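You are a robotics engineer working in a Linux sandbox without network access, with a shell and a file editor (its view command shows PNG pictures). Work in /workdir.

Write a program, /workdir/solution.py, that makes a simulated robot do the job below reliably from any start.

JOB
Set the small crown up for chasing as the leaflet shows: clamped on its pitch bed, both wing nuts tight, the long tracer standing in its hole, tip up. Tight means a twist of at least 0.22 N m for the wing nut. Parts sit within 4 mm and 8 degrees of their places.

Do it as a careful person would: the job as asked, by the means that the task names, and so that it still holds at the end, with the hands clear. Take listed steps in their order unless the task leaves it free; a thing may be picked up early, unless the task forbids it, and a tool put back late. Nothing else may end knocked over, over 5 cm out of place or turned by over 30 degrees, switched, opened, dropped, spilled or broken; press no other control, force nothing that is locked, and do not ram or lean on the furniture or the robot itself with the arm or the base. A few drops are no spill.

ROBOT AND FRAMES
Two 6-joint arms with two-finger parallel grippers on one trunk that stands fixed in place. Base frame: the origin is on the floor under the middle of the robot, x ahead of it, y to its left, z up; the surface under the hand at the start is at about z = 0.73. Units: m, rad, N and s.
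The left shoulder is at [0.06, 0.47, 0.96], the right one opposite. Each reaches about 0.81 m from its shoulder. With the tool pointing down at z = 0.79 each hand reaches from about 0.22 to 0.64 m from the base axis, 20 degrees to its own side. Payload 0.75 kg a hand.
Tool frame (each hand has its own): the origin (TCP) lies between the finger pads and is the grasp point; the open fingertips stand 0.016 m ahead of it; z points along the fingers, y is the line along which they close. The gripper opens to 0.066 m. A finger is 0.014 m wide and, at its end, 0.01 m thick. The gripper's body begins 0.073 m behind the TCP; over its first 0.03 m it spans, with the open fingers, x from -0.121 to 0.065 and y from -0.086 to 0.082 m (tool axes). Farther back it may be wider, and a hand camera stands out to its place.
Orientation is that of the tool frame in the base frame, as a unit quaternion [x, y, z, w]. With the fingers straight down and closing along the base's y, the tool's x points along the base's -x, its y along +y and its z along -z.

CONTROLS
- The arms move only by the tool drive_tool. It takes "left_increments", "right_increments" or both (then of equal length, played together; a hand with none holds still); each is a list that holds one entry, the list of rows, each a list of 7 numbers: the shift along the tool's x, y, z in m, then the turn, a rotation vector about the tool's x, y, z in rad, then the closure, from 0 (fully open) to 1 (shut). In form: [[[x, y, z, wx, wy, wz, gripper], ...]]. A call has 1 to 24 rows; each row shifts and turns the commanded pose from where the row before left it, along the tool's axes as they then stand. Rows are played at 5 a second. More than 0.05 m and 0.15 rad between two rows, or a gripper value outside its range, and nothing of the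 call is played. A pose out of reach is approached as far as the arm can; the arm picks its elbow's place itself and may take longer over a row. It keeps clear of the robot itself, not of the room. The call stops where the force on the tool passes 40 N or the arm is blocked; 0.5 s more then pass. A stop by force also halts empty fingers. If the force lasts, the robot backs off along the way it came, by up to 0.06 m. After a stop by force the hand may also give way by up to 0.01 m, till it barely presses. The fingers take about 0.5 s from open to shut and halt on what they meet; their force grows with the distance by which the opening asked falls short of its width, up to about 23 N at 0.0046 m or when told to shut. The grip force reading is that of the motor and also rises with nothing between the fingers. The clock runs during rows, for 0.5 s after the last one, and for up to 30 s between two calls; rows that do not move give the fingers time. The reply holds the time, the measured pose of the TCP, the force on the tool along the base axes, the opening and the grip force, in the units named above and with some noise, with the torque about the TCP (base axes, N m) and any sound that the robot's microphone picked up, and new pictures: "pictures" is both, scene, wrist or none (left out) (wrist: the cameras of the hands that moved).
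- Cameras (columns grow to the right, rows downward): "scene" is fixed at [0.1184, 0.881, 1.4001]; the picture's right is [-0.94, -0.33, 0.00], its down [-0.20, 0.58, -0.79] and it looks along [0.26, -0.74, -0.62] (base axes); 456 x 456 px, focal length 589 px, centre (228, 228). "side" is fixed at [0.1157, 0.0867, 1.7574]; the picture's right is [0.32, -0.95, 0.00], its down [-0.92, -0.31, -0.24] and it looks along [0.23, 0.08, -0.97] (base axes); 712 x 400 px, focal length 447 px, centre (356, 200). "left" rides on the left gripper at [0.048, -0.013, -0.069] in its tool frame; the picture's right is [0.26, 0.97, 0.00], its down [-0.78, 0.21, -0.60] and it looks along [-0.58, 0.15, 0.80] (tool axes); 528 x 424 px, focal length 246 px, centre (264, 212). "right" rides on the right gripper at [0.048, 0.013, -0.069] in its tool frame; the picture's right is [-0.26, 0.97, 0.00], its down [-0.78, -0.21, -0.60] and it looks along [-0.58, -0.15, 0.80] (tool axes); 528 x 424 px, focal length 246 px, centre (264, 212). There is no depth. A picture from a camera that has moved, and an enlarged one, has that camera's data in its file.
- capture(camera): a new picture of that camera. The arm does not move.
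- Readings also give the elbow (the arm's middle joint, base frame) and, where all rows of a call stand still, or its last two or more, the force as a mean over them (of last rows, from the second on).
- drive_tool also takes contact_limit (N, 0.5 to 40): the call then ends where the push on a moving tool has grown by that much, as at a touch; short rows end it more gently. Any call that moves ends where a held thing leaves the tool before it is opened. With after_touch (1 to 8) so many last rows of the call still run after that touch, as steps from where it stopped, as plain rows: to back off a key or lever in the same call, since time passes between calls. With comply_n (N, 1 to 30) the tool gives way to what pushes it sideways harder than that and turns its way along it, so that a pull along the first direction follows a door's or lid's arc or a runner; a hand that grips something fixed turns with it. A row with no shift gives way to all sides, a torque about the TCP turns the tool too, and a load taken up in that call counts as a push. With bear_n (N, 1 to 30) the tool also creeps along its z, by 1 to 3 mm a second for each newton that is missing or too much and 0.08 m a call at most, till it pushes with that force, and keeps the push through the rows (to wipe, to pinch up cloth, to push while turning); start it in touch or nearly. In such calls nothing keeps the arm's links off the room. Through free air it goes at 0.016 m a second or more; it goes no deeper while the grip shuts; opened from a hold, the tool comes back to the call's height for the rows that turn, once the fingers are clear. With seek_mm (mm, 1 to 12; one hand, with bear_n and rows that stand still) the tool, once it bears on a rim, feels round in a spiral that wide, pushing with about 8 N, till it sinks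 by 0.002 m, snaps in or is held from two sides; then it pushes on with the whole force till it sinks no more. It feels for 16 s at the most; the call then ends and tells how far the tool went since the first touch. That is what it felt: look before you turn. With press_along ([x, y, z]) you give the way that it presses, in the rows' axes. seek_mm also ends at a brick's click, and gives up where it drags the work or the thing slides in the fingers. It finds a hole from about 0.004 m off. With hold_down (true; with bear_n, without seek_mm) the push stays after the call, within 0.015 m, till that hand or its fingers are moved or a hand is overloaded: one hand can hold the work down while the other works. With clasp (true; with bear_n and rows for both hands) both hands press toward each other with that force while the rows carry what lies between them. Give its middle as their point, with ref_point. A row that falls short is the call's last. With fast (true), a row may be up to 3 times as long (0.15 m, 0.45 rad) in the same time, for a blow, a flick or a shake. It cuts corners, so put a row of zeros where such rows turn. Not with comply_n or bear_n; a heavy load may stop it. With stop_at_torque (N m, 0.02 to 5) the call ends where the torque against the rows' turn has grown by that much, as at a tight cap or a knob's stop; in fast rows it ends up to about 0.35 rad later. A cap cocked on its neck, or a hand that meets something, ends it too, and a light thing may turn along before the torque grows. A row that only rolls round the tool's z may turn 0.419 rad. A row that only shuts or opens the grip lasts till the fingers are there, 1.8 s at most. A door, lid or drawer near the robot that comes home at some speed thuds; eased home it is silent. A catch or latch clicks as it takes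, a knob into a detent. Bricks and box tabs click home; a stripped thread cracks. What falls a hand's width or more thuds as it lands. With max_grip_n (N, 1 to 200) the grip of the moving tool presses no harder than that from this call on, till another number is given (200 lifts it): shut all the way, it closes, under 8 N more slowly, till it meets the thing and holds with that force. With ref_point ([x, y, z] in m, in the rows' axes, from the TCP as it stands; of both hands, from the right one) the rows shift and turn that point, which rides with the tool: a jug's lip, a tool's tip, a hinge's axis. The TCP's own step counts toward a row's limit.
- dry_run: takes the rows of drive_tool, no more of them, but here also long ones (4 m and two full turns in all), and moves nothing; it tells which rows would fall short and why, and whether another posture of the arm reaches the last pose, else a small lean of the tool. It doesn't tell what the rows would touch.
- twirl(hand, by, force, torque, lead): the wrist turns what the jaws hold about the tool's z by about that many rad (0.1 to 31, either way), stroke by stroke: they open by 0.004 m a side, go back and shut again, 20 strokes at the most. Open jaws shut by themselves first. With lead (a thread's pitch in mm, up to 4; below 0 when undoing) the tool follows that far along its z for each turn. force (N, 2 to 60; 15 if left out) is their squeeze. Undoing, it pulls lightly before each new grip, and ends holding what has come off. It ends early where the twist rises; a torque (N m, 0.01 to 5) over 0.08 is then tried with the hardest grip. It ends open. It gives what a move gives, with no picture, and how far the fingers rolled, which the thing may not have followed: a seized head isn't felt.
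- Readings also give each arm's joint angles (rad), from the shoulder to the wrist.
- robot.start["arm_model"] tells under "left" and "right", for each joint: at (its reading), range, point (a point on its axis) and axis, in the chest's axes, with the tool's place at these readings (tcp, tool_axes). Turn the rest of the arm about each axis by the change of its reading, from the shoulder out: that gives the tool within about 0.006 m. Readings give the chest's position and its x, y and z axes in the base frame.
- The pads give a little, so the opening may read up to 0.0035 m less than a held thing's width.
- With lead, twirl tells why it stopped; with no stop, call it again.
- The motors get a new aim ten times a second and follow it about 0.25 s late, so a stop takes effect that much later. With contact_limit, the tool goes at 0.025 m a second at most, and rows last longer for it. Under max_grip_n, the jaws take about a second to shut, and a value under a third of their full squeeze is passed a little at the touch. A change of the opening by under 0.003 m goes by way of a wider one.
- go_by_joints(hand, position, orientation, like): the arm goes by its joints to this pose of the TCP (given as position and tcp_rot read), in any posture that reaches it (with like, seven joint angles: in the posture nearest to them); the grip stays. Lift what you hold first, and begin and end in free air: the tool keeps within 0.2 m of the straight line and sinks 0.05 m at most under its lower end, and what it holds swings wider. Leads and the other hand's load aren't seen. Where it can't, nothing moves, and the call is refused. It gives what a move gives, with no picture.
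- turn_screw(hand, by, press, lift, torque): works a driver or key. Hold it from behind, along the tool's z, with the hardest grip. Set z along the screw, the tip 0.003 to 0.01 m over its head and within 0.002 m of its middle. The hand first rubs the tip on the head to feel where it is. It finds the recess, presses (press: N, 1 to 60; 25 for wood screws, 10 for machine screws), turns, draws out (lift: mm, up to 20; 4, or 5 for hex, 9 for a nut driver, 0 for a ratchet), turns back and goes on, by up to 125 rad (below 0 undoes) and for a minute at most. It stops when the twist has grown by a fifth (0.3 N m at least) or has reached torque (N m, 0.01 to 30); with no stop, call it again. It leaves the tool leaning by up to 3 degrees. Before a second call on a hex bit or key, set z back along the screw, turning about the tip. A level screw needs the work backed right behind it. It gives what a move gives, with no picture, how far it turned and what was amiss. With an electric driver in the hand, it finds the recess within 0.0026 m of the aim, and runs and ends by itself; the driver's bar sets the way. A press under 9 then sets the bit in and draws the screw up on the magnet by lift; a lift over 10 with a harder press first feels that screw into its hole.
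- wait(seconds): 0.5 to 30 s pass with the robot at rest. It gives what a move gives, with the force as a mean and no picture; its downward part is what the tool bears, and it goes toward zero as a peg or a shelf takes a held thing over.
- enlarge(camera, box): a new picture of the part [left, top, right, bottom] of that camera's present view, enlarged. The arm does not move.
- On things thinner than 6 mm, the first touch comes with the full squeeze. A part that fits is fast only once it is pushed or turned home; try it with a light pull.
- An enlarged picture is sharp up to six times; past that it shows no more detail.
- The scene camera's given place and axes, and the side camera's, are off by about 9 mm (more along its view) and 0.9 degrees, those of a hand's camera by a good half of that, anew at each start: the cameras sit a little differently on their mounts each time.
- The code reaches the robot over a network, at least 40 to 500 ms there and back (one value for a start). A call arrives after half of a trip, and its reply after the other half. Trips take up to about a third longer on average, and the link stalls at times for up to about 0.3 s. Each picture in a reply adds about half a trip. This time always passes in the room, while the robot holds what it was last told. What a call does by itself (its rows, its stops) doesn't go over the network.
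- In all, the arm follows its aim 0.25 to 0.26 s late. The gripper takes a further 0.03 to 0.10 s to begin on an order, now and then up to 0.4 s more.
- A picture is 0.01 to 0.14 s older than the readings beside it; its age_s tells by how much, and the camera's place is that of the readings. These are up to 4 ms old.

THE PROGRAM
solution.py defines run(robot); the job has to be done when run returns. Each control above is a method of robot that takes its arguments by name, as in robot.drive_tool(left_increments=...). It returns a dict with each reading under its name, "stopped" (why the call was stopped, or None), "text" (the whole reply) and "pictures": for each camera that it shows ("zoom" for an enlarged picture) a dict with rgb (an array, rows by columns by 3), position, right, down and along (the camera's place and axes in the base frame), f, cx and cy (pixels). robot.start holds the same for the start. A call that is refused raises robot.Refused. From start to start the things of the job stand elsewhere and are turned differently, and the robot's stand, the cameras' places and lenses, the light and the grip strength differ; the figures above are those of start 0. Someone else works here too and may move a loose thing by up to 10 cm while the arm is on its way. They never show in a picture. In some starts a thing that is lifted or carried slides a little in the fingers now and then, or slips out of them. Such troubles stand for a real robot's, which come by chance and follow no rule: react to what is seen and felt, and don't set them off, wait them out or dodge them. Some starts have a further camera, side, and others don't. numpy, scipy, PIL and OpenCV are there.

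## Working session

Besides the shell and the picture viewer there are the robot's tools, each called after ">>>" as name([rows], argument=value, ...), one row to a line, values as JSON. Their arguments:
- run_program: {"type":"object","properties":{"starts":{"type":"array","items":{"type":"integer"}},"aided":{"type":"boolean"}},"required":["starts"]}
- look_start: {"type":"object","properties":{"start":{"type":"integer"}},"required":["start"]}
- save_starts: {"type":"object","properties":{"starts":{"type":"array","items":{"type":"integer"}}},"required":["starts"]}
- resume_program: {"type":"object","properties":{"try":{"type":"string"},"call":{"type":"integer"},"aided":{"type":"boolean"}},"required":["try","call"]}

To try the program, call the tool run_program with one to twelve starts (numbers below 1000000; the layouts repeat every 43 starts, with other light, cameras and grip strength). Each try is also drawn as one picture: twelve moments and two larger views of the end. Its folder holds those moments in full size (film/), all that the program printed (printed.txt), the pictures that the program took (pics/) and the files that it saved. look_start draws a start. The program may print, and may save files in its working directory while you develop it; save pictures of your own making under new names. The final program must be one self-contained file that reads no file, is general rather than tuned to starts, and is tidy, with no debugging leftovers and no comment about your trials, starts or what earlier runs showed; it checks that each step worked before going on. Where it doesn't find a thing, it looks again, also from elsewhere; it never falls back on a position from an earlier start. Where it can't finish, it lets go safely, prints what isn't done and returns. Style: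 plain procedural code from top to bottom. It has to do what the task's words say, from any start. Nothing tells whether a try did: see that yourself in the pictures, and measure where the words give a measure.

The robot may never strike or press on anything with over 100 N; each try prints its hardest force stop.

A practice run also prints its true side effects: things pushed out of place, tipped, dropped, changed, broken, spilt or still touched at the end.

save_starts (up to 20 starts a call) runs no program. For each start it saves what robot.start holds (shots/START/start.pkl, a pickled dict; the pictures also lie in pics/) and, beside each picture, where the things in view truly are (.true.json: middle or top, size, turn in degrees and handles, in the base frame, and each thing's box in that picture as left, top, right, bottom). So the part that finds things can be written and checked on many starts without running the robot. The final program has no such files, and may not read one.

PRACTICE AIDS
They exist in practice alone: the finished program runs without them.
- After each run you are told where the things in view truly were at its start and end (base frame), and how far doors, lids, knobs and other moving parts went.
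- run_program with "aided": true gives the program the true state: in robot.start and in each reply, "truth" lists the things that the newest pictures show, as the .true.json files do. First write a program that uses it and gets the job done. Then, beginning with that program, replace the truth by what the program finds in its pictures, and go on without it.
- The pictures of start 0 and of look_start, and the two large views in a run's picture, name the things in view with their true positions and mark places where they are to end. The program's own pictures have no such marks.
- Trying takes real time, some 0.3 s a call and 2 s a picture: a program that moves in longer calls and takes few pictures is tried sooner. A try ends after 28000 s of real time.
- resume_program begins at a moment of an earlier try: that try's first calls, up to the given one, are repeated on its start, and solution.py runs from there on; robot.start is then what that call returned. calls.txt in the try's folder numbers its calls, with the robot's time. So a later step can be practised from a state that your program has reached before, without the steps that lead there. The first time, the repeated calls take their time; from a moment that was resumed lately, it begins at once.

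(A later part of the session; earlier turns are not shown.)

```bash
cd /workdir; cat src/f_move.py src/g_look.py src/h_parts.py
```

```text
# ---------------------------------------------------------------- moving

ROBOT = {}


def call(control, **arguments):
    reply = getattr(ROBOT['robot'], control)(**arguments)
    NOW.update(reply)
    return reply


def grip_for(gap):
    return float(np.clip(1 - gap / 0.066, 0, 1))


def play(hand, aims, rest=0, **options):
    """Leads the commanded pose through the aims, a row each; tells whether the arm went all the way."""
    arm = ARMS[hand]
    aims = [arm['aim'], *aims]
    rows = [[*to_six(inv(start) @ end).tolist(), arm['grip']] for start, end in zip(aims, aims[1:])]
    rows += [[0, 0, 0, 0, 0, 0, arm['grip']]] * rest
    for first in range(0, len(rows), 24):
        reply = call('drive_tool', **{hand + '_increments': [rows[first:first + 24]]}, **options)
        if reply['stopped'] or 'out of reach' in reply['text']:
            arm.update(aim=read_tool(hand), adrift=True)
            return False
    arm['aim'] = aims[-1]
    return True


def tie_aim(hand):
    """Makes the robot's commanded pose the same as the one noted here again, after a stop has left that in doubt."""
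    arm = ARMS[hand]
    if arm['adrift']:
        angles = solve_angles(hand, read_tool(hand))
        aim = links(hand, angles + dead_band(hand, angles)[0] - arm['trim'] + arm['tied_trim'])[-1]
        try:
            call('go_by_joints', hand=hand, position=(aim[:3, 3] + arm['shoulder']).tolist(),
                 orientation=Rotation.from_matrix(aim[:3, :3]).as_quat().tolist(), like=NOW[hand + '_joint angles'])
            arm.update(aim=aim, trim=arm['tied_trim'], adrift=False)
        except ROBOT['robot'].Refused:
            pass


def set_grip(hand, grip, **options):
    ARMS[hand]['grip'] = grip
    return play(hand, [], rest=1, **options)


def play_angles(hand, waypoints, stride=0.04, turn=0.14, **options):
    """Leads the commanded joint angles through the waypoints, in rows no longer than a stride and a turn."""
    aims, start = [], solve_angles(hand, ARMS[hand]['aim'])
    for end in waypoints:
        count = 1
        while True:
            poses = [links(hand, angles)[-1] for angles in np.linspace(start, end, count + 1)]
            steps = np.array([between(a, b) for a, b in zip(poses, poses[1:])])
            excess = max(norm(steps[:, :3]).max() / stride, norm(steps[:, 3:]).max() / turn,
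                         np.abs(end - start).max() / count / 0.2)
            if excess <= 1:
                break
            count = max(count + 1, int(count * excess))
        aims += poses[1:]
        start = end
    return play(hand, aims, **options)


def dead_band(hand, angles):
    """The middle and half width of the band by which each joint's command leads its reading, for sag and friction."""
    reach = norm((links(hand, angles)[5] @ shift(z=0.06))[:2, 3])
    middle = np.array([0, 9 - 38 * reach, 2, 0, -3.5, 0]) * MM + ARMS[hand]['trim']
    return middle, np.array([4, 30 * reach - 2, 7, 2.5, 2.5, 4]) * MM


def follow(hand, waypoints, learn=True, **options):
    """Takes the joints' readings through the waypoints, commanding as much beyond each as friction holds them back."""
    arm = ARMS[hand]
    start = at = solve_angles(hand, read_tool(hand))
    lead, commands = solve_angles(hand, arm['aim']) - at, []
    for angles in waypoints:
        middle, half = dead_band(hand, angles)
        change = angles - at
        way = np.sign(change) * (np.abs(change) > 0.0008)
        edge = middle + way * half * np.where(np.abs(change) > 0.02, 1, 0.75)
        short = ((edge - lead) * way > 0) | (np.abs(change) > 0.02)
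        lead, at = np.where(short, edge, lead), angles
        commands.append(np.maximum(angles + lead, LOWEST - 0.1))
    went = play_angles(hand, commands, **options)
    if went and learn:
        at = solve_angles(hand, read_tool(hand))
        moved = ((at - start) * way > 0.003) | (np.abs(change) > 0.02)
        arm['trim'] = np.clip(arm['trim'] + 0.4 * moved * (commands[-1] - at - middle - way * half), -0.05, 0.05)
        if not arm['adrift']:
            arm['tied_trim'] = arm['trim']
    return went


def slide(hand, goal, stride=0.012, **options):
    """Moves the tool along a straight line."""
    start = tool(hand)
    way = between(start, goal)
    count = int(max(norm(way[:3]) / stride, norm(way[3:]) / 0.1)) + 1
    poses = np.array([nudged(start, way * share) for share in np.arange(1, count + 1) / count])
    return follow(hand, angles_for(hand, poses), **options)


def relax(hand):
    """Puts the joints' commands in the middle of their friction, so that the arm does not creep from where it is."""
    angles = solve_angles(hand, read_tool(hand))
    play_angles(hand, [angles + dead_band(hand, angles)[0]])


def swung(aim, turn):
    """The commanded pose turned at the wrist, whose joints follow small steps far better than those of the arm."""
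    return aim @ shift(z=-WRIST) @ to_pose([0, 0, 0, *turn]) @ shift(z=WRIST)


def swing_for(hand, goal, point):
    """The turn at the wrist that brings a point of the tool over its place, and how far that turn lifts the point."""
    now = tool(hand)
    moves = np.cross(now[:3, :2].T, apply(now, point) - apply(now, (0, 0, -WRIST))).T
    miss = apply(goal, point) - apply(now, point)
    turn = np.r_[0.85 * np.linalg.solve(moves[:2], miss[:2]), 0.6 * between(now, goal)[3:] @ now[:3, 2]]
    turn = np.clip(turn, -0.025, 0.025)
    return turn, moves[2] @ turn[:2]


def wiggle(hand):
    """Leads the fingertips round a small circle, so that a part that presses on a rim finds its way in."""
    aim, angles = ARMS[hand]['aim'], np.arange(0, 541, 60) * DEG
    play(hand, [swung(aim, (0.012 * np.cos(angle), 0.012 * np.sin(angle), 0)) for angle in angles] + [aim])


def lower(hand, goal, point, guided=0.0, wiggle_over=np.inf):
    """Sinks to a pose in short steps, the wrist keeping a point over its place but for the last, guided stretch.

    It ends there, or where the tool presses on something; returns how far above its place the point stays.
    """
    lag, drags, wiggles = 0.0, [], 2
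    for _ in range(40):
        at = apply(tool(hand), point)
        miss = apply(goal, point) - at
        push = NOW[hand + '_force'][2] - (max(np.median(drags), 0) if drags else 3)
        stalled = lag > 0.03 or (lag > 0.003 and push > 4.5) or (lag > 0 and push > 10)
        if miss[2] > -0.0008 or (stalled and not (wiggles and wiggle_over < -miss[2] < guided + 0.008)):
            break
        if stalled:
            wiggles -= 1
            wiggle(hand)
            lag = max(lag - (at - apply(tool(hand), point))[2], 0)
            continue
        step = np.clip(-miss[2], 0.0015, 0.003)
        turn, lift = swing_for(hand, goal, point) if -miss[2] > guided else (np.zeros(3), 0.0)
        if not play(hand, [raised(hand, swung(ARMS[hand]['aim'], turn), -max(step + lift, step / 2))]):
            lag = 0.0
            break
        sunk = at[2] - apply(tool(hand), point)[2]
        lag = lag + step - sunk if sunk < 0.4 * step else 0.0
        if lag == 0:
            drags.append(NOW[hand + '_force'][2])
    height = (apply(tool(hand), point) - apply(goal, point))[2]
    if lag > 0.003:
        play(hand, [raised(hand, ARMS[hand]['aim'], lag - 0.001)])
    return height


def raised(hand, aim, by):
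    """The commanded pose shifted so that the tool truly goes straight up."""
    return shift(*(read_tool(hand) @ inv(tool(hand)))[:3, 2] * by) @ aim


def roll(hand, angle, step=0.41, **options):
    """Turns the wrist alone, till its joint is commanded to this angle about the tool's z."""
    aim = ARMS[hand]['aim']
    by = angle - SIDE[hand] * solve_angles(hand, aim)[5]
    count = int(abs(by) / step) + 1
    return play(hand, [aim @ spin(2, by * (k + 1) / count) for k in range(count)], **options)


def route(hand, goal):
    """Joint waypoints to the goal angles that keep the hand and its load clear, rising no more than needed.

    Where the hand is too cramped for that, it makes do with less room or draws back along its fingers first.
    """
    here, points, parts = read_angles(hand), moving_skin(hand), obstacles()

    def room(angles):
        return clearance(apply(true_tool(hand, angles), points), parts)

    def free(begin, end, margin):
        count = int(np.abs(end - begin) @ (0.6, 0.6, 0.5, 0.25, 0.25, 0.13) / 0.015) + 3
        return all(room(angles) > margin for angles in np.linspace(begin, end, count)[1:-1])

    rise = np.array([0, -1, 0, 0, 0, 0])
    for margin, give, back in ((0.028, 0.003, 0), (0.019, 0.003, 0), (0.019, 0.003, 0.025), (0.019, 0.003, 0.05),
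                               (0.015, 0.006, 0)):
        start = angles_for(hand, true_tool(hand, here) @ shift(z=-back)) if back else here
        at_here, at_start, at_goal = (min(room(angles), 0.018) - give for angles in (here, start, goal))
        if back and not (in_range(start) and free(here, start, at_here)):
            continue
        begin = [start] * (back > 0)
        if free(start, goal, min(at_start, at_goal) if np.abs(goal - start).max() < 0.3 else margin):
            return begin + [goal]
        for height in (0.05, 0.1, 0.16, 0.24, 0.33, 0.45, 0.6):
            for up, down in ((height, 0), (0, height), (height, height / 3), (height / 3, height), (height, height)):
                first, second = start + up * rise, goal + down * rise
                if free(first, second, margin) and free(start, first, at_start) and free(second, goal, at_goal):
                    return begin + [first] * (up > 0) + [second] * (down > 0) + [goal]
    return None


def travel(hand, goal, **options):
    """Takes the tool to a pose by a clear way; tells whether it got there."""
    angles = angles_for(hand, goal)
    waypoints = route(hand, angles) if in_range(angles) else None
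    if waypoints is None:
        return False
    tie_aim(hand)
    stride = 0.04 if ARMS[hand]['held'] is None else 0.025
    return follow(hand, waypoints, stride=stride, rest=1, **options)


def park(hand):
    """Puts the arm up and out of the way, on its own side."""
    angles = np.array([0.15, -0.35, 1.95, 0, 1.45, 0.15])
    if np.abs(read_angles(hand) - angles)[:3].max() > 0.1:
        travel(hand, true_tool(hand, angles))


# ---------------------------------------------------------------- looking

# Colours against the board's, as the middle and half width of redness, yellowness and log brightness.
COLOURS = {'red': ((0.52, -0.25, -0.3), (0.19, 0.2, 1.2)), 'wood': ((0.205, 0.155, 0.15), (0.07, 0.075, 1.0)),
           'brass': ((0.25, 0.72, -0.3), (0.32, 0.47, 1.4)), 'silver': ((0.05, 0.08, 0.7), (0.07, 0.085, 1.0)),
           'pitch': ((0.05, 0.04, -1.1), (0.055, 0.075, 1.15)), 'steel': ((0.045, 0.095, -0.3), (0.07, 0.08, 0.9))}


def log_colour(rgb):
    red, green, blue = np.moveaxis(np.log(rgb + 8), -1, 0)
    return np.stack([red - green, 2 * green - red - blue, (red + green + blue) / 3], -1)


def likeness(view, colour, pixels):
    """How well these pixels agree with a colour; an overexposed channel is taken to be as bright as that asks for."""
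    middle, width = COLOURS[colour]
    redness, yellowness, _ = view['board'] + middle
    rgb = sample(view['rgb'], pixels)
    burnt = (rgb > 246) & ((rgb[..., 2:] <= 246) | (colour == 'silver'))
    for channel, step in ((1, redness + yellowness), (0, redness)):
        expected = (rgb[..., channel + 1] + 8) * np.exp(step) - 8
        rgb[..., channel] = np.maximum(rgb[..., channel], expected * burnt[..., channel])
    return np.exp(-(((log_colour(rgb) - view['board'] - middle) / width) ** 4).sum(-1))


def grid(xs, ys, z, spacing):
    x, y = np.meshgrid(np.arange(*xs, spacing), np.arange(*ys, spacing), indexing='ij')
    return np.stack([x, y, np.full(x.shape, z)], -1)


def balance(hand, view):
    """Notes the board's colour in this view, or keeps the last one where little of the board is seen."""
    points = apply(PLACES['bench'], grid((-0.14, 0.21), (-0.36, 0.36), 0, 0.008).reshape(-1, 3))
    points = points[in_sight(past(view), points)]
    board = ARMS[hand].setdefault('board', np.array([-0.025, 0.015, 4.83]))
    if len(points) > 30:
        colours = log_colour(sample(view['rgb'], project(view, points)[None]))[0]
        for width in ((0.1, 0.12, 0.6), (0.03, 0.04, 0.5)):
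            near = colours[(np.abs(colours - board) < width).all(1)]
            board = np.median(near, 0) if len(near) > 25 else board
    ARMS[hand]['board'] = view['board'] = board


def aim_view(hand, view):
    """Gives the view its camera's true pose, and the fingers that hide part of it."""
    view['camera'] = true_camera(hand, view['shot'], ARMS[hand]['errors'])
    view['tool'] = view['camera'] @ inv(mount(hand))
    view['hiding'] = fingers_at(view['tool'], NOW[hand + '_finger_gap'])


def read_view(hand, picture):
    view, angles = make_view(picture, None), read_angles(hand)
    view['shot'] = angles, inv(links(hand, angles)[-1]) @ read_camera(hand, picture)
    aim_view(hand, view)
    balance(hand, view)
    return view


def past(view, but=None):
    """The view with the base and the known things added to what hides part of it."""
    bodies = [] if but is BASE else [(BASE, np.eye(4))]
    for thing in THINGS.values():
        if thing is not but and thing['pose'] is not None:
            bodies.append((thing['shape'], thing['pose']))
    for hand in HANDS:
        held = ARMS[hand]['held']
        if held is not None and held is not but:
            bodies.append((held['shape'], tool(hand) @ held['in_hand']))
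    return dict(view, hiding=view['hiding'] + bodies)


def sight_base(hand, view):
    """Fits the base in the view and learns the arm's errors from it; tells whether the base was found."""
    camera, slopes = camera_slopes(hand, view['shot'])
    spread = slopes @ ARMS[hand]['spread'] @ slopes.T + 4 * WOBBLE
    seen = past(view, BASE)
    pixels, _, moves = edge_points(seen, BASE, np.eye(4))
    if len(pixels) < 100:
        return False
    doubt = np.sqrt(((moves @ spread) * moves).sum(1).mean())
    fits = []
    for roll in ((-3, 0, 3) if doubt > 4 else (0,)):
        base = camera @ spin(2, roll * DEG) @ inv(camera)
        if doubt > 2:
            du, dv = best_slide(seen, BASE, base, int(min(4 * doubt, 60)))[0] * 0.85 / view['f']
            base = camera @ to_pose([0, 0, 0, -dv, du, 0]) @ inv(camera) @ base
        fits.append(fit(seen, BASE, base, spread, (12, 6, 4, 3) if doubt > 2 else (6, 3, 3)))
    base, (share, _), information = max(fits, key=lambda found: found[1])
    if share < 0.62:
        return False
    note_sighting(hand, view['shot'], inv(base) @ camera, information)
    aim_view(hand, view)
    balance(hand, view)
    return True


def snap(hand):
    """A view from where the hand is."""
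    return read_view(hand, call('capture', camera=hand)['pictures'][hand])


def close_up(hand, view, points, most=4):
    """An enlarged view of these points, if that is worth a picture."""
    size = np.array(view['rgb'].shape[1::-1])
    pixels = project(view, points)
    zoom = min(most, *(size / (np.ptp(pixels, axis=0) + 24)))
    if zoom < 1.5:
        return view
    corner = np.clip((pixels.min(0) + pixels.max(0) - size / zoom) / 2, 0, size - size / zoom)
    box = [int(side) for side in (*corner, *(corner + size / zoom))]
    return read_view(hand, call('enlarge', camera=hand, box=box)['pictures']['zoom'])


def view_pose(hand, target, distance, roll=None, lean=0.0, swing=0.0, above=0.02):
    """The tool pose, of those that are reached and clear, that best sees the target from this far.

    Roll is the tool's heading in the work frame; lean and swing tip it away from the shoulder and across that way.
    """
    out = heading(hand, target)
    rolls = out + np.arange(-150, 151, 30) * DEG if roll is None else roll + np.array([0, -20, 20, -40, 40]) * DEG
    sight = apply(mount(hand), distance * np.array([0, -np.sin(21 * DEG), np.cos(21 * DEG)]))
    poses, costs = [], []
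    for extra in np.arange(-10, 51, 6) * DEG:
        for turn in rolls:
            pose = spin(2, out) @ spin(1, -lean - extra) @ spin(0, swing) @ spin(2, turn - out) @ DOWN
            poses.append(shift(*target) @ pose @ shift(*-sight))
            costs.append(2 * abs(extra) + (0 if roll is None else abs(turn - roll)))
    angles = angles_for(hand, np.array(poses))
    costs = costs + 0.1 * np.abs(angles - read_angles(hand)).max(1)
    points, parts = moving_skin(hand), obstacles()
    for k in np.argsort(costs):
        if in_range(angles[k]) and clearance(apply(poses[k], points), parts, above) >= above:
            return poses[k]
    return None


def look(hand, target, distance, **options):
    """Goes to look at a point and returns the view, or None where the arm cannot."""
    pose = view_pose(hand, np.asarray(target, float), distance, **options)
    if pose is None or not travel(hand, pose):
        return None
    return snap(hand)


def spot_base(views, floor):
    """The base's rough pose, from where the views show its red wood near the floor pose; None if they do not."""
    plane = apply(floor, grid((-0.35, 0.35), (-0.6, 0.6), 0.031, 0.005))
    red = np.zeros(plane.shape[:2], np.float32)
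    for view in views:
        seen = in_sight(view, plane.reshape(-1, 3)).reshape(red.shape)
        red += seen * (2 * likeness(view, 'red', project(view, plane)) - 1)
    around = grid((-0.17, 0.171), (-0.17, 0.171), 0, 0.005)
    best = (0.3, None)
    for yaw in np.arange(-90, 90, 3) * DEG:
        outside = (np.abs(apply(spin(2, -yaw), around))[..., :2] - (0.085, 0.12)).max(-1)
        kernel = np.where(outside < 0, 1.0, np.where(outside < 0.025, -0.5, 0))
        votes = cv2.filter2D(red, -1, kernel / np.abs(kernel).sum(), borderType=cv2.BORDER_CONSTANT)
        if votes.max() > best[0]:
            x, y, _ = plane.reshape(-1, 3)[votes.argmax()]
            best = (votes.max(), shift(x, y, floor[2, 3]) @ spin(2, yaw))
    return best[1]


def find_base(start):
    """Looks for the base, sweeping the arms over the table if need be, and makes its frame the work frame."""
    views = [read_view(hand, start['pictures'][hand]) for hand in HANDS]
    for hand, turn in ((None, 0), ('left', 0.6), ('right', 0.6), ('left', 1.0), ('right', 1.0), ('left', 0.2)):
        if hand:
            park(OTHER[hand])
            tie_aim(hand)
            follow(hand, [np.array([turn, 0.2, 1.35, 0, 1.45, 0])], rest=1)
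            views.append(snap(hand))
        base = spot_base(views, shift(0.45, 0, 0.7445))
        if base is not None:
            for arm in ARMS.values():
                arm['foot'] = inv(base) @ arm['foot']
            return True
    return False


def calibrate(hand):
    """Learns the arm's errors by looking at the base from many sides; tells whether they are known well enough."""
    arm = ARMS[hand]
    park(OTHER[hand])
    for distance, roll, lean, swing in ((0.36, 0, 0, 0), (0.33, 70, 0, 12), (0.27, 130, 15, 25), (0.26, 10, 35, 0),
                                        (0.27, -130, 15, -25), (0.3, -70, 0, -12), (0.22, 0, 0, 0),
                                        (0.33, 40, 20, -20), (0.33, -40, 20, 20), (0.3, 100, 0, 0), (0.3, -100, 0, 0)):
        view = look(hand, (0, 0.015, 0.04), distance, roll=heading(hand, (0, 0)) + roll * DEG, lean=lean * DEG,
                    swing=swing * DEG, above=0.05)
        base = None if view is None or arm['sightings'] else spot_base([view], np.eye(4))
        if base is not None:
            arm['foot'] = inv(base) @ arm['foot']
            aim_view(hand, view)
        if view is not None:
            sight_base(hand, view)
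        if len(arm['sightings']) >= 7:
            break
    return len(arm['sightings']) >= 4


# ---------------------------------------------------------------- the loose parts: how they rest, are held and end

PINCH = np.array([0, 0, 10]) * MM
ALONG_X = spin(2, 90 * DEG) @ DOWN
LYING = spin(1, 90 * DEG)
TIPPED = spin(0, 99 * DEG)
# Let go on the rim of its hub like this, a nut falls upright.
ON_RIM = shift(z=0.0032) @ spin(0, 20 * DEG)
ON_EDGE = spin(0, 90 * DEG)
# Let go at this slant, a bar that stood on its edge falls on its pad.
SLANT = shift(z=0.011) @ spin(0, 38 * DEG)


def pinches(point, way, width, lean, cost=0.0, slack=20, deep=16, step=10, flips=(0, 180), swings=(0,), squares=False,
            rough=False):
    """Grasps at a point of a part (mm), the open fingertips reaching no more than `deep` below it.

    `way` turns the upright tool into the part's frame. From there it leans in the fingers' plane by up to `lean`
    degrees and swings across it. 'approach' is the tool's pose on the lying part and 'tool' that on the held one; they
    differ where flat sides square the part in the fingers. A rough grasp leaves in doubt how the part sits in them,
    and only serves to bring it to a better place.
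    """
    gap, grasps = min(width + slack, 66), []
    tips = np.array(oblong((-7, 7), (-gap / 2 - 10, gap / 2 + 10), 6))
    for angle, swing, flip in itertools.product(range(-lean, lean + 1, step), swings, flips):
        turn = spin(1, angle * DEG) @ spin(0, swing * DEG)
        frame = shift(*np.array(point) * MM) @ way @ shift(z=min(deep - apply(turn, tips)[:, 2].max(), 0) * MM) @ turn
        grip = spin(2, flip * DEG) @ shift(*-PINCH)
        grasps.append(dict(approach=frame @ grip, tool=frame @ spin(0, -swing * squares * DEG) @ grip,
                           width=width * MM, gap=gap * MM, cost=cost, rough=rough))
    return grasps


def turns(pose, count):
    return [pose @ spin(2, 2 * np.pi * k / count) for k in range(count)]


BED_GRASPS = [*pinches((0, 0, 22), ALONG_X, 55.6, 50),
              *pinches((0, -8, 22), ALONG_X, 55.6, 20, 0.3),
              *pinches((0, 0, 17), ALONG_X, 55.6, 40, 3, step=20, swings=(-10, 10), squares=True)]
CROWN_GRASPS = [*pinches((0, 0, 14), LYING, 57.5, 40),
                *pinches((0, 0, 14), LYING, 57.5, 40, 2, step=20, swings=(-15, 15))]
BAR_GRASPS = [*pinches((-34, 0, 6.5), DOWN, 24, 50, deep=7.5, flips=[0]),
              *pinches((34, 0, 6.5), DOWN, 24, 50, deep=7.5, flips=[180]),
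              *pinches((0, 0, 6.5), DOWN, 24, 40, 1.5, deep=7.5),
              *(grasp for x in (-60, 60) for grasp in pinches((x, 0, 6.5), DOWN, 24, 40, 2.5, 14, 7.5, 20)),
              *(grasp for x in (-45, 0, 45)
                for grasp in pinches((x, 0, 6.5), DOWN, 24, 30, 3, 11, 8, 15, swings=(-11, 11), squares=True)),
              *(dict(grasp, tool=SLANT @ grasp['tool']) for x in range(-60, 61, 30)
                for grasp in pinches((x, 10, 5), inv(ON_EDGE) @ DOWN, 13, 10, 1, 13, 6, rough=True))]
NUT_GRASPS = [*pinches((0, 0, 17), ALONG_X, 40.8, 50, 0, 16),
              *pinches((0, 0, 8.5), DOWN, 17.5, 50, 0.5, 16, 7),
              *(grasp for yaw in (-22, 22)
                for grasp in pinches((0, 0, 8.5), spin(2, yaw * DEG) @ DOWN, 17.5, 45, 1.2, 20, 7, 15)),
              *(grasp for yaw in (-45, 45)
                for grasp in pinches((0, 0, 8.5), spin(2, yaw * DEG) @ DOWN, 17.5, 45, 1.5, 28, 7, 15, rough=True)),
              *(grasp for x in (-15.5, 15.5) for grasp in pinches((x, 0, 17), DOWN, 3.8, 45, 2.5, 12, 15, 15,
                                                                  swings=(-35, -18, 18, 35), squares=True, rough=True)),
              *pinches((0, 0, 17), inv(TIPPED) @ ALONG_X, 40.8, 55, 0.8, 12, 5.2, rough=True),
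              *(grasp for yaw in range(-60, 61, 30) for grasp in
                pinches((0, 0, 9), inv(TIPPED) @ spin(2, yaw * DEG) @ DOWN, 20, 45, 3, 28, 7, 15, rough=True))]
TRACER_GRASPS = [grasp for way in (LYING, spin(2, -90 * DEG) @ LYING) for grasp in (
    *pinches((0, 0, -2), way, 9.8, 55, deep=3.6, step=5),
    *pinches((0, 0, -30), way, 9.8, 40, 2, 14, 3.6, 20),
    *pinches((0, 0, 18), way, 9.8, 40, 2, 14, 3.6, 20),
    *pinches((0, 0, -2), way, 9.8, 40, 3, 10, 3.6, 20, swings=(-12, 12), squares=True))]

# rests: how a part lies on a flat top; perches: how on its stands; footprint: the half sizes of what it stands on;
# sure: the score from which a fit counts as the part; mouth: how far over its place it meets what it is set into;
# foot: its point that goes in first; play: how far over its place it may be let go; marks: the points that have to be
# within the leeway of their places; wobble: by how many degrees it may turn in the fingers, about the tool's axes.
KINDS = {
    'bed': dict(shape=BED, colour='pitch', grasps=BED_GRASPS, rests=[np.eye(4)], perches=[], footprint=(0.028, 0.055),
                sure=0.5, zoom=4, mouth=0.008, foot=(0, 0, 0), play=0.007, wobble=(0.01, 6, 0.01),
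                marks=oblong((-0.028, 0.028), (-0.055, 0.055), 0), leeway=0.0038),
    'crown': dict(shape=CROWN, colour='silver', grasps=CROWN_GRASPS, rests=[shift(z=0.0265) @ spin(1, 80 * DEG)],
                  perches=[shift(z=0.035) @ LYING], footprint=(0.05, 0.05), sure=0.45, zoom=1, mouth=0.012,
                  foot=(0, 0, 0), play=0.005, wobble=(2, 6, 2), marks=[(0, 0, -0.025), (0, 0, 0.025)], leeway=0.0035),
    'bar': dict(shape=BAR, colour='wood', grasps=BAR_GRASPS, rests=[shift(z=0.003), shift(z=0.012) @ ON_EDGE],
                perches=[shift(z=0.012)], footprint=(0.03, 0.012), sure=0.55, zoom=4, mouth=0.021, foot=(0, 0, 0),
                play=0.005, wobble=(2, 6, 2), marks=[(-0.068, 0, 0), (0.068, 0, 0)], leeway=0.003),
    'nut': dict(shape=NUT, colour='brass', grasps=NUT_GRASPS, rests=[np.eye(4), shift(z=0.0092) @ TIPPED], perches=[],
                footprint=(0.012, 0.012), sure=0.48, zoom=4, mouth=0.002, foot=(0, 0, 0), play=0.002, wobble=(5, 6, 6),
                marks=[(0, 0, 0)], leeway=0.0026),
    'tracer': dict(shape=TRACER, colour='steel', grasps=TRACER_GRASPS, rests=turns(shift(z=0.0049) @ LYING, 4)[:2],
                   perches=[shift(z=0.019) @ LYING], footprint=(0.047, 0.005), sure=0.48, zoom=4, mouth=0.021,
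                   foot=(0, 0, -0.047), play=0.008, wobble=(2, 6, 2), marks=[(0, 0, -0.02)], leeway=0.004),
}


def inner_points(shape, low, high):
    """About 300 points spread through the shape."""
    points = np.random.default_rng(0).uniform(low, high, (4000, 3))
    depths = [(points @ part['faces'][:, :3].T + part['faces'][:, 3]).max(1) for part in shape
              if part['faces'] is not None]
    return points[np.min(depths, 0) < -0.0008][:300]


def new_thing(name, kind):
    shape = KINDS[kind]['shape']
    corners = np.vstack([part['corners'] for part in shape])
    low, high = corners.min(0), corners.max(0)
    THINGS[name] = dict(KINDS[kind], name=name, kind=kind, pose=None, last=None, taken=None, seated=False,
                        middle=(low + high) / 2, size=norm(high - low) / 2, inner=inner_points(shape, low, high))
    return THINGS[name]
```

```bash
cd /workdir; cat src/i_find.py src/j_plan.py
```

```text
# ---------------------------------------------------------------- finding the loose parts

BENCH = np.array([[-0.15, -0.52], [0.27, 0.385]])


def spread_of(axes, shifts, turns):
    """The covariance of a nudge with these doubts (mm, degrees) along the axes of a pose."""
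    frame = np.kron(np.eye(2), axes[:3, :3])
    return frame @ np.diag(np.r_[np.array(shifts) * MM, np.array(turns) * DEG] ** 2) @ frame.T


def corners_of(thing, pose):
    return apply(pose, np.vstack([part['corners'] for part in thing['shape']]))


def middle_of(thing, pose):
    return apply(pose, thing['middle'])


def paint(size, outlines):
    """The mask of the convex hulls of these sets of pixels."""
    mask = np.zeros(size, np.uint8)
    for pixels in outlines:
        cv2.fillConvexPoly(mask, cv2.convexHull(np.round(np.clip(pixels, -1e5, 1e5) * 8).astype(np.int32)), 1, shift=3)
    return mask


def solids_at(shape, pose):
    return [apply(pose, part['corners']) for part in shape if part['faces'] is not None]


def colour_map(view, colour):
    """For each pixel: 1 where it has the colour, -1 where it has not, and 0 where the fingers are."""
    if colour not in view:
        size = view['rgb'].shape[:2]
        fingers = [project(view, corners) for shape, pose in view['hiding'][:2] for corners in solids_at(shape, pose)]
        free = 1 - cv2.dilate(paint(size, fingers), np.ones((5, 5)))
        view[colour] = ((2 * likeness(view, colour, np.mgrid[:size[1], :size[0]].T) - 1) * free).astype(np.float32)
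    return view[colour]


def stencil(outlines, rim_width):
    """Weights that sum a colour map over these outlines (px round their middle) less a rim round them."""
    half = int(max(np.abs(pixels).max() for pixels in outlines)) + rim_width + 2
    inside = paint((2 * half + 1,) * 2, [pixels + half for pixels in outlines])
    around = cv2.dilate(inside, cv2.getStructuringElement(cv2.MORPH_ELLIPSE, (2 * rim_width + 1,) * 2)) - inside
    return np.float32(0.62 * inside / inside.sum() - 0.38 * around / around.sum())


def cast(view, points, height):
    """Where the camera's rays through the points meet the level plane at this height."""
    eye = view['camera'][:3, 3]
    return eye + (points - eye) * (height - eye[2]) / (points[..., 2:] - eye[2])


def colour_plan(view, colour, plane):
    """The colour map as it falls on a level grid; 0 where that is out of view or seen at too flat an angle."""
    pixels = project(view, plane).astype(np.float32)
    alike = cv2.remap(colour_map(view, colour), pixels[..., 0], pixels[..., 1], cv2.INTER_LINEAR)
    return alike * (unit(view['camera'][:3, 3] - plane)[..., 2] > 0.5)


def spot(view, thing, spacing=0.003):
    """The places where the view shows the part's colour in about its outline, each with its vote, best first."""
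    plane = grid((-0.22, 0.33), (-0.58, 0.45), middle_of(thing, thing['rests'][0])[2], spacing)
    alike = colour_plan(view, thing['colour'], plane)
    if thing['kind'] == 'nut':
        # A glint may leave no more than a ring of a nut's colour.
        alike = cv2.morphologyEx(np.where(alike == 0, -1, alike), cv2.MORPH_CLOSE, np.ones((5, 5)))
    for other in THINGS.values():
        if other is not thing and other['pose'] is not None and other['kind'] == thing['kind']:
            alike[norm(plane - cast(view, middle_of(other, other['pose']), plane[0, 0, 2])) < 0.024] = -1
    votes = np.full(alike.shape, -1.0)
    for rest in thing['rests']:
        for pose in turns(np.eye(4), 24):
            outlines = [(corners - middle_of(thing, pose @ rest))[:, 1::-1] / spacing
                        for corners in solids_at(thing['shape'], pose @ rest)]
            votes = np.maximum(votes, cv2.filter2D(alike, -1, stencil(outlines, 3), borderType=cv2.BORDER_CONSTANT))
    on_bench = apply(inv(PLACES['bench']), plane)[..., :2]
    votes[((on_bench < BENCH[0]) | (on_bench > BENCH[1])).any(-1)] = -1
    places = []
    while votes.max() > 0.15 and len(places) < 4:
        places.append((votes.max(), plane.reshape(-1, 3)[votes.argmax()]))
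        votes[norm(plane - places[-1][1]) < max(thing['size'], 0.035)] = -1
    return places


def ground(points):
    """The height of the table, the board, the base or a stand under each point."""
    heights = np.full(len(points), TABLE_Z * MM)
    on_bench = apply(inv(PLACES['bench']), points)
    for part, local in [(BASE[0], points)] + [(part, on_bench) for part in (ROOM[0], *STANDS)]:
        low, high = part['corners'].min(0), part['corners'].max(0)
        under = ((local > low) & (local < high))[:, :2].all(1)
        heights[under] = np.maximum(heights[under], high[2])
    return heights


def proposals(view, thing, place, reach=0.022):
    """The ways in which the part may lie near this place that best fill its colour in the view."""
    spacing, half = thing['size'] / 40, 1.6 * thing['size'] + reach + 0.008
    plane = place + grid((-half, half), (-half, half), 0, spacing)
    alike, near = colour_plan(view, thing['colour'], plane), norm(plane - place) < reach
    levels = np.unique(ground(plane[::4, ::4].reshape(-1, 3)))
    ways = [(level, shift(z=level) @ rest) for level in levels for rest in thing['rests']]
    ways += [(None, perch) for perch in thing['perches'] if ((levels > 0.005) & (levels < 0.025)).any()]
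    found = []
    for level, rest in ways:
        middle = middle_of(thing, rest)
        for turn in turns(np.eye(4), 36):
            pose = shift(*cast(view, place, middle[2])) @ turn @ shift(*-middle) @ rest
            outlines = [(cast(view, corners, place[2]) - place)[:, 1::-1] / spacing
                        for corners in solids_at(thing['shape'], pose)]
            votes = cv2.filter2D(alike, -1, stencil(outlines, int(0.005 / spacing) + 1))[near]
            pose = shift(*cast(view, plane[near][votes.argmax()], middle[2])) @ turn @ shift(*-middle) @ rest
            under = ground(apply(pose, thing['inner']))
            if level is None or ((under > level).mean() < 0.1 and (under == level).mean() > 0.3):
                found.append((votes.max(), pose))
    return [pose for _, pose in sorted(found, key=lambda pair: -pair[0])[:16]]


def colour_share(view, thing, pose):
    """How much of what the view shows of the part in this pose has the part's colour."""
    points = apply(pose, thing['inner'])
    points = points[in_sight(view, points)]
    return likeness(view, thing['colour'], project(view, points)[None]).mean() if len(points) > 10 else 0.0


def match(view, thing, poses, spread, reaches):
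    """Fits the part from each of these poses; returns how well it agrees with the view and its pose, best first.

    Colour counts only for a part that lies loose: on the clamp or in the fingers, metal mirrors what is near.
    """
    seen, found = past(view, thing), []
    loose = not thing['seated'] and all(arm['held'] is not thing for arm in ARMS.values())
    for pose in poses:
        pose, shares, _ = fit(seen, thing['shape'], pose, spread, reaches)
        found.append((np.mean(shares) * (min(1, 0.2 + 2 * colour_share(seen, thing, pose)) if loose else 1), pose))
    return sorted(found, key=lambda pair: -pair[0])


def shade(view, pose, points):
    """The log brightness at these points of a part (mm), and which of them are in sight."""
    points = apply(pose, np.array(points) * MM)
    return log_colour(sample(view['rgb'], project(view, points)[None]))[0, :, 2], in_sight(view, points)


def hollow_sign(view, pose):
    """How much more the shading varies where the bed's hollow should be wide than at the same place turned round."""
    varies = []
    for way in (1, -1):
        rows = [shade(view, pose, [(x, way * y, 29.7) for x in range(-22, 23, 2)]) for y in range(14, 43, 2)]
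        shades, seen = np.array(rows).swapaxes(0, 1)
        flat = np.median(shade(view, pose, [(x, way * 49, 29.7) for x in range(-22, 23, 2)])[0])
        outer = np.abs(np.arange(-22, 23, 2)) > 16
        telling = (outer | (np.arange(14, 43, 2)[:, None] > 36)) & (seen > 0)
        varies.append(np.abs(shades - flat)[telling].mean() if telling.sum() > 30 else np.nan)
    return np.nan_to_num(np.log(varies[0] / varies[1]))


def tip_sign(view, pose):
    """How much more the tracer lightens where its tip should begin than at the same place turned round."""
    near = apply(inv(pose), view['camera'][:3, 3])
    face = 4.5 * np.sign(near[:2]) * (np.abs(near[:2]) == np.abs(near[:2]).max())
    steps = []
    for way in (1, -1):
        shades, seen = shade(view, pose, [(*face * (1 - (z > 26) * 0.25), way * z) for z in (19, 21, 23, 29, 31, 33)])
        steps.append(abs(shades[3:].mean() - shades[:3].mean()) if seen.all() else 0.0)
    return 4 * (steps[0] - steps[1])


def pad_sign(view, pose):
    """For a bar on its edge: how much redder it is where its pad should be than on its other side."""
    if pose[2, 2] > 0.7:
        return 1.0
    rows = np.array([[(x, 8.5, z) for x in range(-20, 21, 4)] for z in (-2, 13.7)]) * MM
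    redness = np.median(log_colour(sample(view['rgb'], project(view, apply(pose, rows))))[..., 0], 1)
    return 4 * (redness[0] - redness[1])


SIGNS = {'bed': (hollow_sign, spin(2, np.pi)), 'tracer': (tip_sign, spin(0, np.pi)),
         'bar': (pad_sign, shift(z=0.0117) @ spin(1, np.pi))}
# The ways in which a part can be turned that only a close look tells apart.
TWINS = {'tracer': [flip @ roll for flip in (np.eye(4), spin(0, np.pi)) for roll in (np.eye(4), spin(2, 90 * DEG))]}
LEVEL = spread_of(np.eye(4), (6, 6, 1), (0.8, 0.8, 8))
LEANING = spread_of(np.eye(4), (6, 6, 5), (7, 7, 8))


def settled(view, thing, pose):
    """The pose moved away from the camera till the part lies on something."""
    points, parts = apply(pose, shape_skin(thing['shape'])), obstacles(thing)
    ray = unit(middle_of(thing, pose) - view['camera'][:3, 3])
    by = next((by for by in np.arange(0, 0.015, 0.001) if clearance(points + by * ray, parts) < 0.001), 0)
    return shift(*by * ray) @ pose


def refit(hand, view, thing, fits, twins=(np.eye(4),)):
    """Refines the best rough fits on an enlarged view: as the part is supposed to lie, or leaning if it clearly does.

    A nut on its side rocks onto either wing; its pose is given with the wings level, as it is to be gripped.
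    """
    near = close_up(hand, view, corners_of(thing, fits[0][1]), thing['zoom'])
    level = match(near, thing, [pose @ twin for _, pose in fits[:6] for twin in twins], LEVEL, (12, 6, 4, 3))
    leaning = level[:3]
    for reaches in ((12, 8, 6), (8, 4, 3)):
        leaning = match(near, thing, [pose for _, pose in leaning], LEANING, reaches)
    margin = 0.05 if thing['kind'] == 'bar' or level[0][0] < 0.55 else 0.15
    score, pose = leaning[0] if leaning[0][0] > level[0][0] + margin else level[0]
    if thing['kind'] == 'nut' and abs(pose[2, 2]) < 0.5:
        pose = pose @ spin(2, -np.arctan2(pose[2, 0], pose[2, 1]))
    return near, score, pose if thing['seated'] else settled(near, thing, pose)


def study(hand, view, thing, place):
    """The part's pose, if the view shows the whole of it near this place and tells its way round; else None."""
    fits = match(view, thing, proposals(view, thing, place), LEVEL, (8, 4, 3))
    if not fits or fits[0][0] < 0.6 * thing['sure']:
        return None
    near, score, pose = refit(hand, view, thing, fits, TWINS.get(thing['kind'], [np.eye(4)]))
    if score < thing['sure'] or in_sight(view, apply(pose, thing['inner'])).mean() < 0.85:
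        return None
    if thing['kind'] not in SIGNS:
        return pose
    sign, turned_round = SIGNS[thing['kind']]
    sign = sign(past(near, thing), pose)
    return None if abs(sign) < 0.45 else pose if sign > 0 else pose @ turned_round


def confirm(hand, thing, others=()):
    """Fits the part where it is supposed to be, or in one of the other poses; forgets its pose if it is not there."""
    view = snap(hand)
    starts = [shift(x, y) @ thing['pose'] for x, y in ((0, 0), (0.006, 0), (-0.006, 0), (0, 0.006), (0, -0.006))]
    _, score, pose = refit(hand, view, thing, match(view, thing, [*starts, *others], LEVEL, (12, 6, 4, 3)))
    if score > 0.85 * thing['sure']:
        thing['pose'] = pose
    else:
        forget(thing)
    return thing['pose'] is not None


def forget(thing):
    thing.update(last=middle_of(thing, thing['pose']), pose=None, seated=False)


def free_hand(place):
    """The nearer of the hands that hold nothing, opened, with the other one out of the way."""
    hand = min(HANDS, key=lambda hand: norm(ARMS[hand]['foot'][:2, 3] - place[:2]) + (ARMS[hand]['held'] is not None))
    park(OTHER[hand])
    ARMS[hand]['grip'] = 0.0
    return hand


def examine(thing, place):
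    """Looks for the part near this place from close by, from up to three sides; tells whether it was found."""
    hand = free_hand(place)
    for turn in (0, 90, -90):
        view = look(hand, place, 0.21, roll=heading(hand, place) + turn * DEG if turn else None)
        if view is not None:
            spots = [spotted for _, spotted in spot(view, thing) if norm((spotted - place)[:2]) < 0.13]
            if not spots:
                return False
            place = spots[0]
            thing['pose'] = study(hand, view, thing, place)
            if thing['pose'] is not None:
                return True
    return False


def overview(x, y, turn):
    hand = free_hand(np.array([x, y]))
    view = look(hand, (x, y, 0), 0.33, roll=heading(hand, (x, y)) + turn * DEG, above=0.08)
    if view is not None:
        sight_base(hand, view)
    return view


def glance():
    """Four views that show most of the bench."""
    views = [overview(*target) for target in ((0.12, 0.25, 50), (0, 0.25, -50), (-0.03, -0.27, 50), (0.12, -0.25, -50))]
    return [view for view in views if view is not None]


def sweep(turn):
    """As many views as it takes to show every place on the bench clearly."""
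    plane = apply(PLACES['bench'], grid(*BENCH.T, 0.01, 0.015))
    unseen, views = np.ones(plane.shape[:2]), []
    while unseen.any():
        crowd = unseen * cv2.GaussianBlur(unseen, (0, 0), 6, borderType=cv2.BORDER_CONSTANT)
        target = plane.reshape(-1, 3)[crowd.argmax()]
        unseen[norm(plane - target) < 0.04] = 0
        view = overview(*target[:2], turn)
        if view is not None:
            steep = unit(view['camera'][:3, 3] - plane)[..., 2] > 0.7
            seen = steep & in_sight(view, plane.reshape(-1, 3)).reshape(steep.shape)
            unseen *= 1 - cv2.erode(np.uint8(seen), np.ones((3, 3)))
            views.append(view)
    return views


def find(things):
    """Looks for these parts, first where they were last and then all over the bench; tells whether all were found."""
    for thing in things:
        if thing['pose'] is None and thing['last'] is not None:
            examine(thing, thing['last'])
    for turn in (None, 90, 0, -90):
        missing = [thing for thing in things if thing['pose'] is None]
        if not missing:
            return True
        views = glance() if turn is None else sweep(turn)
        for thing in missing:
            tried = []
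            for _, place in sorted((pair for view in views for pair in spot(view, thing)), key=lambda pair: -pair[0]):
                if thing['pose'] is None and len(tried) < 3 and all(norm(place - other) > 0.05 for other in tried):
                    tried.append(place)
                    examine(thing, place)
    return all(thing['pose'] is not None for thing in things)


def look_round(place):
    """Finds anew the loose parts that lay near this place, as one of them may have been moved."""
    near = [thing for thing in THINGS.values() if thing['pose'] is not None and not thing['seated']
            and norm((middle_of(thing, thing['pose']) - place)[:2]) < thing['size'] + 0.15]
    for thing in near:
        forget(thing)
        find([thing])


def check_clamp(hand):
    """Looks whether the clamp has been moved, and lets the work frame go with it; tells whether it had been."""
    park(OTHER[hand])
    view = look(hand, (0, 0.015, 0.04), 0.33, above=0.05)
    if view is None:
        return False
    starts = [start for start in (np.eye(4), spot_base([view], np.eye(4))) if start is not None]
    spread = spread_of(np.eye(4), (10, 10, 0.01), (0.01, 0.01, 4))
    fits = [fit(past(view, BASE), BASE, start, spread, (16, 12, 6, 4, 3)) for start in starts]
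    base, (share, _), _ = max(fits, key=lambda found: found[1])
    if share < 0.5 or norm(between(np.eye(4), base) * (1, 1, 1, 0, 0, 0.1)) < 0.002:
        return False
    back = inv(base)
    PLACES['bench'] = back @ PLACES['bench']
    for name, arm in ARMS.items():
        arm['foot'] = back @ arm['foot']
        arm['sightings'] = [(shot, back @ seen, weight) for shot, seen, weight in arm['sightings']]
        learn_errors(name)
    for thing in THINGS.values():
        for key in ('pose', 'taken'):
            if thing[key] is not None and not thing['seated']:
                thing[key] = back @ thing[key]
    return True


# ---------------------------------------------------------------- planning grasps and places in between

HOVER, MOVE_COST, BASE_TOP = 0.045, 3.0, 0.0316


def open_gap(grasp, letting_go=False):
    return min(grasp['width'] + 0.006, 0.066) if letting_go else grasp['gap']


def reach_costs(hand, tools):
    """How awkward these tool poses, and the hovers over them, are for the arm; infinite where it cannot take them."""
    lean = np.arccos(np.clip(-tools[..., 2, 2], -1, 1))
    costs = np.where(lean < 62 * DEG, (lean / 0.7) ** 2, np.inf)
    for height in (0, HOVER):
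        reached = costs < np.inf
        angles = angles_for(hand, shift(z=height) @ tools[reached])
        margin = np.minimum(angles - LOWEST, HIGHEST - angles)
        strain = (np.clip(1 - margin / (0.2, 0.2, 0.35, 0.2, 0.3, 0.3), 0, None) ** 2).sum(-1)
        costs[reached] += np.where((margin > 0.03).all(-1), 0.6 * strain, np.inf)
    return costs


def room_cost(pose, gap, parts):
    """How cramped the open hand is in this pose and on its way there; infinite where it would touch something."""
    points = hand_skin(gap)
    tips = points[:, 2] > 0.005
    points = apply(pose, points)
    below = min(clearance(points[tips] + (0, 0, rise), parts) - (rise > 0) * 0.002 for rise in (0, 0.006, 0.02))
    around = min(clearance(points[~tips] + (0, 0, rise), parts) for rise in (0, 0.015, 0.03))
    if below < 0.0003 or around < 0.003:
        return np.inf
    return max(1 - below / 0.003, 0) ** 2 + 2 * max(1 - around / 0.012, 0) ** 2


def resting_places(thing, pose):
    """Poses in which the part, from this one, could be put down on the board or the base, clear of everything else."""
    spots = [(x, y, 0) for x in np.arange(-0.12, 0.19, 0.03) for y in np.arange(-0.33, 0.34, 0.03)]
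    spots += [(x, y, BASE_TOP) for x in (-0.06, -0.03, 0, 0.03, 0.06) for y in (-0.055, -0.07, -0.085, -0.1)
              if np.hypot(x, y + 0.085) > 0.025 or thing['kind'] != 'nut']
    corners = np.array(oblong(*((-half, half) for half in thing['footprint']), 0))
    points = shape_skin(thing['shape'])
    parts = obstacles(thing)
    around = {z: [part for part in parts if part[2][2] > z + 0.002] for z in (0, BASE_TOP)}
    rests = [rest for k, rest in enumerate(thing['rests']) if k == 0 or rest[2, :3] @ pose[2, :3] > 0.7]
    if len(rests) > 1:
        rests = {'nut': [ON_RIM, rests[1]], 'bar': rests[:1]}.get(thing['kind'], rests)
    places = []
    for spot in spots:
        low, high = ((-0.077, -0.115), (0.077, -0.037)) if spot[2] else ((-0.135, -0.355), (0.205, 0.355))
        for place in turns(shift(*spot), 12):
            under = apply(place, corners)[:, :2]
            if (under > low).all() and (under < high).all():
                place = place if spot[2] else PLACES['bench'] @ place
                places += [place @ rest for rest in rests
                           if clearance(apply(place @ rest, points), around[spot[2]], 0.013) > 0.012]
    return places


def cheapest_way(costs, goals):
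    """The cheapest chain of (pose, hand and grasp, next pose) from pose 0 to one of the poses 1 to `goals`."""
    to_go = np.full(len(costs), np.inf)
    to_go[1:goals + 1] = 0
    stages = []
    for _ in range(3 if len(costs) > goals + 1 else 1):
        setting = costs + to_go[:, None]
        setting[0] = np.inf
        target = setting.argmin(0)
        taking = costs + setting.min(0) + MOVE_COST
        stages.append((taking.argmin(1), target))
        to_go = taking.min(1)
        to_go[1:goals + 1] = 0
    way, at = [], 0
    for grasp, target in reversed(stages):
        if at == 0 or at > goals:
            way.append((at, grasp[at], target[grasp[at]]))
            at = way[-1][2]
    return to_go[0], way


def floor_costs(thing, places):
    """How cramped each grasp is, in each of these resting places, by the top that the part rests on alone."""
    costs, points = {}, shape_skin(thing['shape'])
    for pose in places:
        if tuple(pose[2].round(4)) not in costs:
            top = shift(z=BASE_TOP * (apply(pose, points)[:, 2].min() > 0.02))
            floor = placed_parts([block((-900, 900), (-900, 900), (-90, 0))], top)
            costs[tuple(pose[2].round(4))] = [room_cost(pose @ grasp['tool'], grasp['gap'], floor)
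                                              for grasp in thing['grasps']]
    return [costs[tuple(pose[2].round(4))] for pose in places]


def way_out(thing):
    """The level shift, in a straight line past everything else, that best takes the part into the open; or None."""
    points = shape_skin(thing['shape'])
    points = apply(thing['pose'], points[np.argsort(points[:, np.ptp(points, axis=0).argmax()])])
    around = [part for part in obstacles(thing) if part[2][2] > points[:, 2].min() + 0.005]

    def rooms(way):
        return np.array([clearance(piece + way, around) for piece in np.array_split(points, 6)])

    now = rooms(0)
    best = (now.mean(), None)
    for turn in turns(np.eye(4), 72):
        for way in np.arange(0.01, 0.16, 0.01)[:, None] * turn[:3, 0]:
            room, (x, y, _) = rooms(way), apply(inv(PLACES['bench']), middle_of(thing, thing['pose']) + way)
            if room.min() < min(now.min() - 0.002, 0.005) or not (-0.125 < x < 0.195 and abs(y) < 0.355):
                break
            if room.mean() - 0.04 * norm(way) > best[0]:
                best = (room.mean() - 0.04 * norm(way), way)
    return best[1]


def plan(thing, goals, hands=HANDS, shunned=()):
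    """The hand, the grasp and the pose for the part's next move toward one of the goals, and whether that is a goal.

    Shunned are the hands and grasps that have failed, in the goal or else in taking the part up.
    """
    grasps, parts, best = thing['grasps'], obstacles(thing), None
    for staged in (False, True):
        places = resting_places(thing, thing['pose']) if staged else []
        places = [place for place in places if norm(between(place, thing['pose']) * (9, 9, 9, 1, 1, 1)) > 0.15]
        poses = np.array([thing['pose'], *goals, *places])
        tools = poses[:, None] @ np.array([grasp['tool'] for grasp in grasps])
        tools[0] = [thing['pose'] @ grasp['approach'] for grasp in grasps]
        rooms = np.array([[0.0] * len(grasps)] * (1 + len(goals)) + floor_costs(thing, places))
        costs = np.stack([reach_costs(hand, tools) + rooms + [grasp['cost'] / 2 for grasp in grasps]
                          for hand in HANDS], 1)
        at_goal = costs[1:len(goals) + 1]
        at_goal *= 2
        at_goal[:, [hand not in hands for hand in HANDS]] = np.inf
        at_goal[..., [grasp['rough'] for grasp in grasps]] = np.inf
        for in_goal, hand, grasp in shunned:
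            (at_goal if in_goal else costs[:1])[:, HANDS.index(hand), grasp] += 1.5 * (1 + in_goal)
        known = set()
        for _ in range(1500):
            cost, way = cheapest_way(costs.reshape(len(poses), -1), len(goals))
            new = {(pose, k % len(grasps)) for start, k, end in way for pose in (start, end)} - known
            if not new or cost == np.inf:
                break
            known |= new
            for pose, k in new:
                room = room_cost(tools[pose, k], open_gap(grasps[k], 0 < pose <= len(goals)), parts)
                costs[pose, :, k] += max(room - rooms[pose, k], 0)
        if cost < np.inf and not new:
            _, k, end = way[0]
            best = dict(hand=HANDS[k // len(grasps)], grasp=k % len(grasps), start=poses[0], pose=poses[end],
                        last=end <= len(goals), cost=cost)
            if cost < 2 * MOVE_COST + 0.3:
                break
    return best
```

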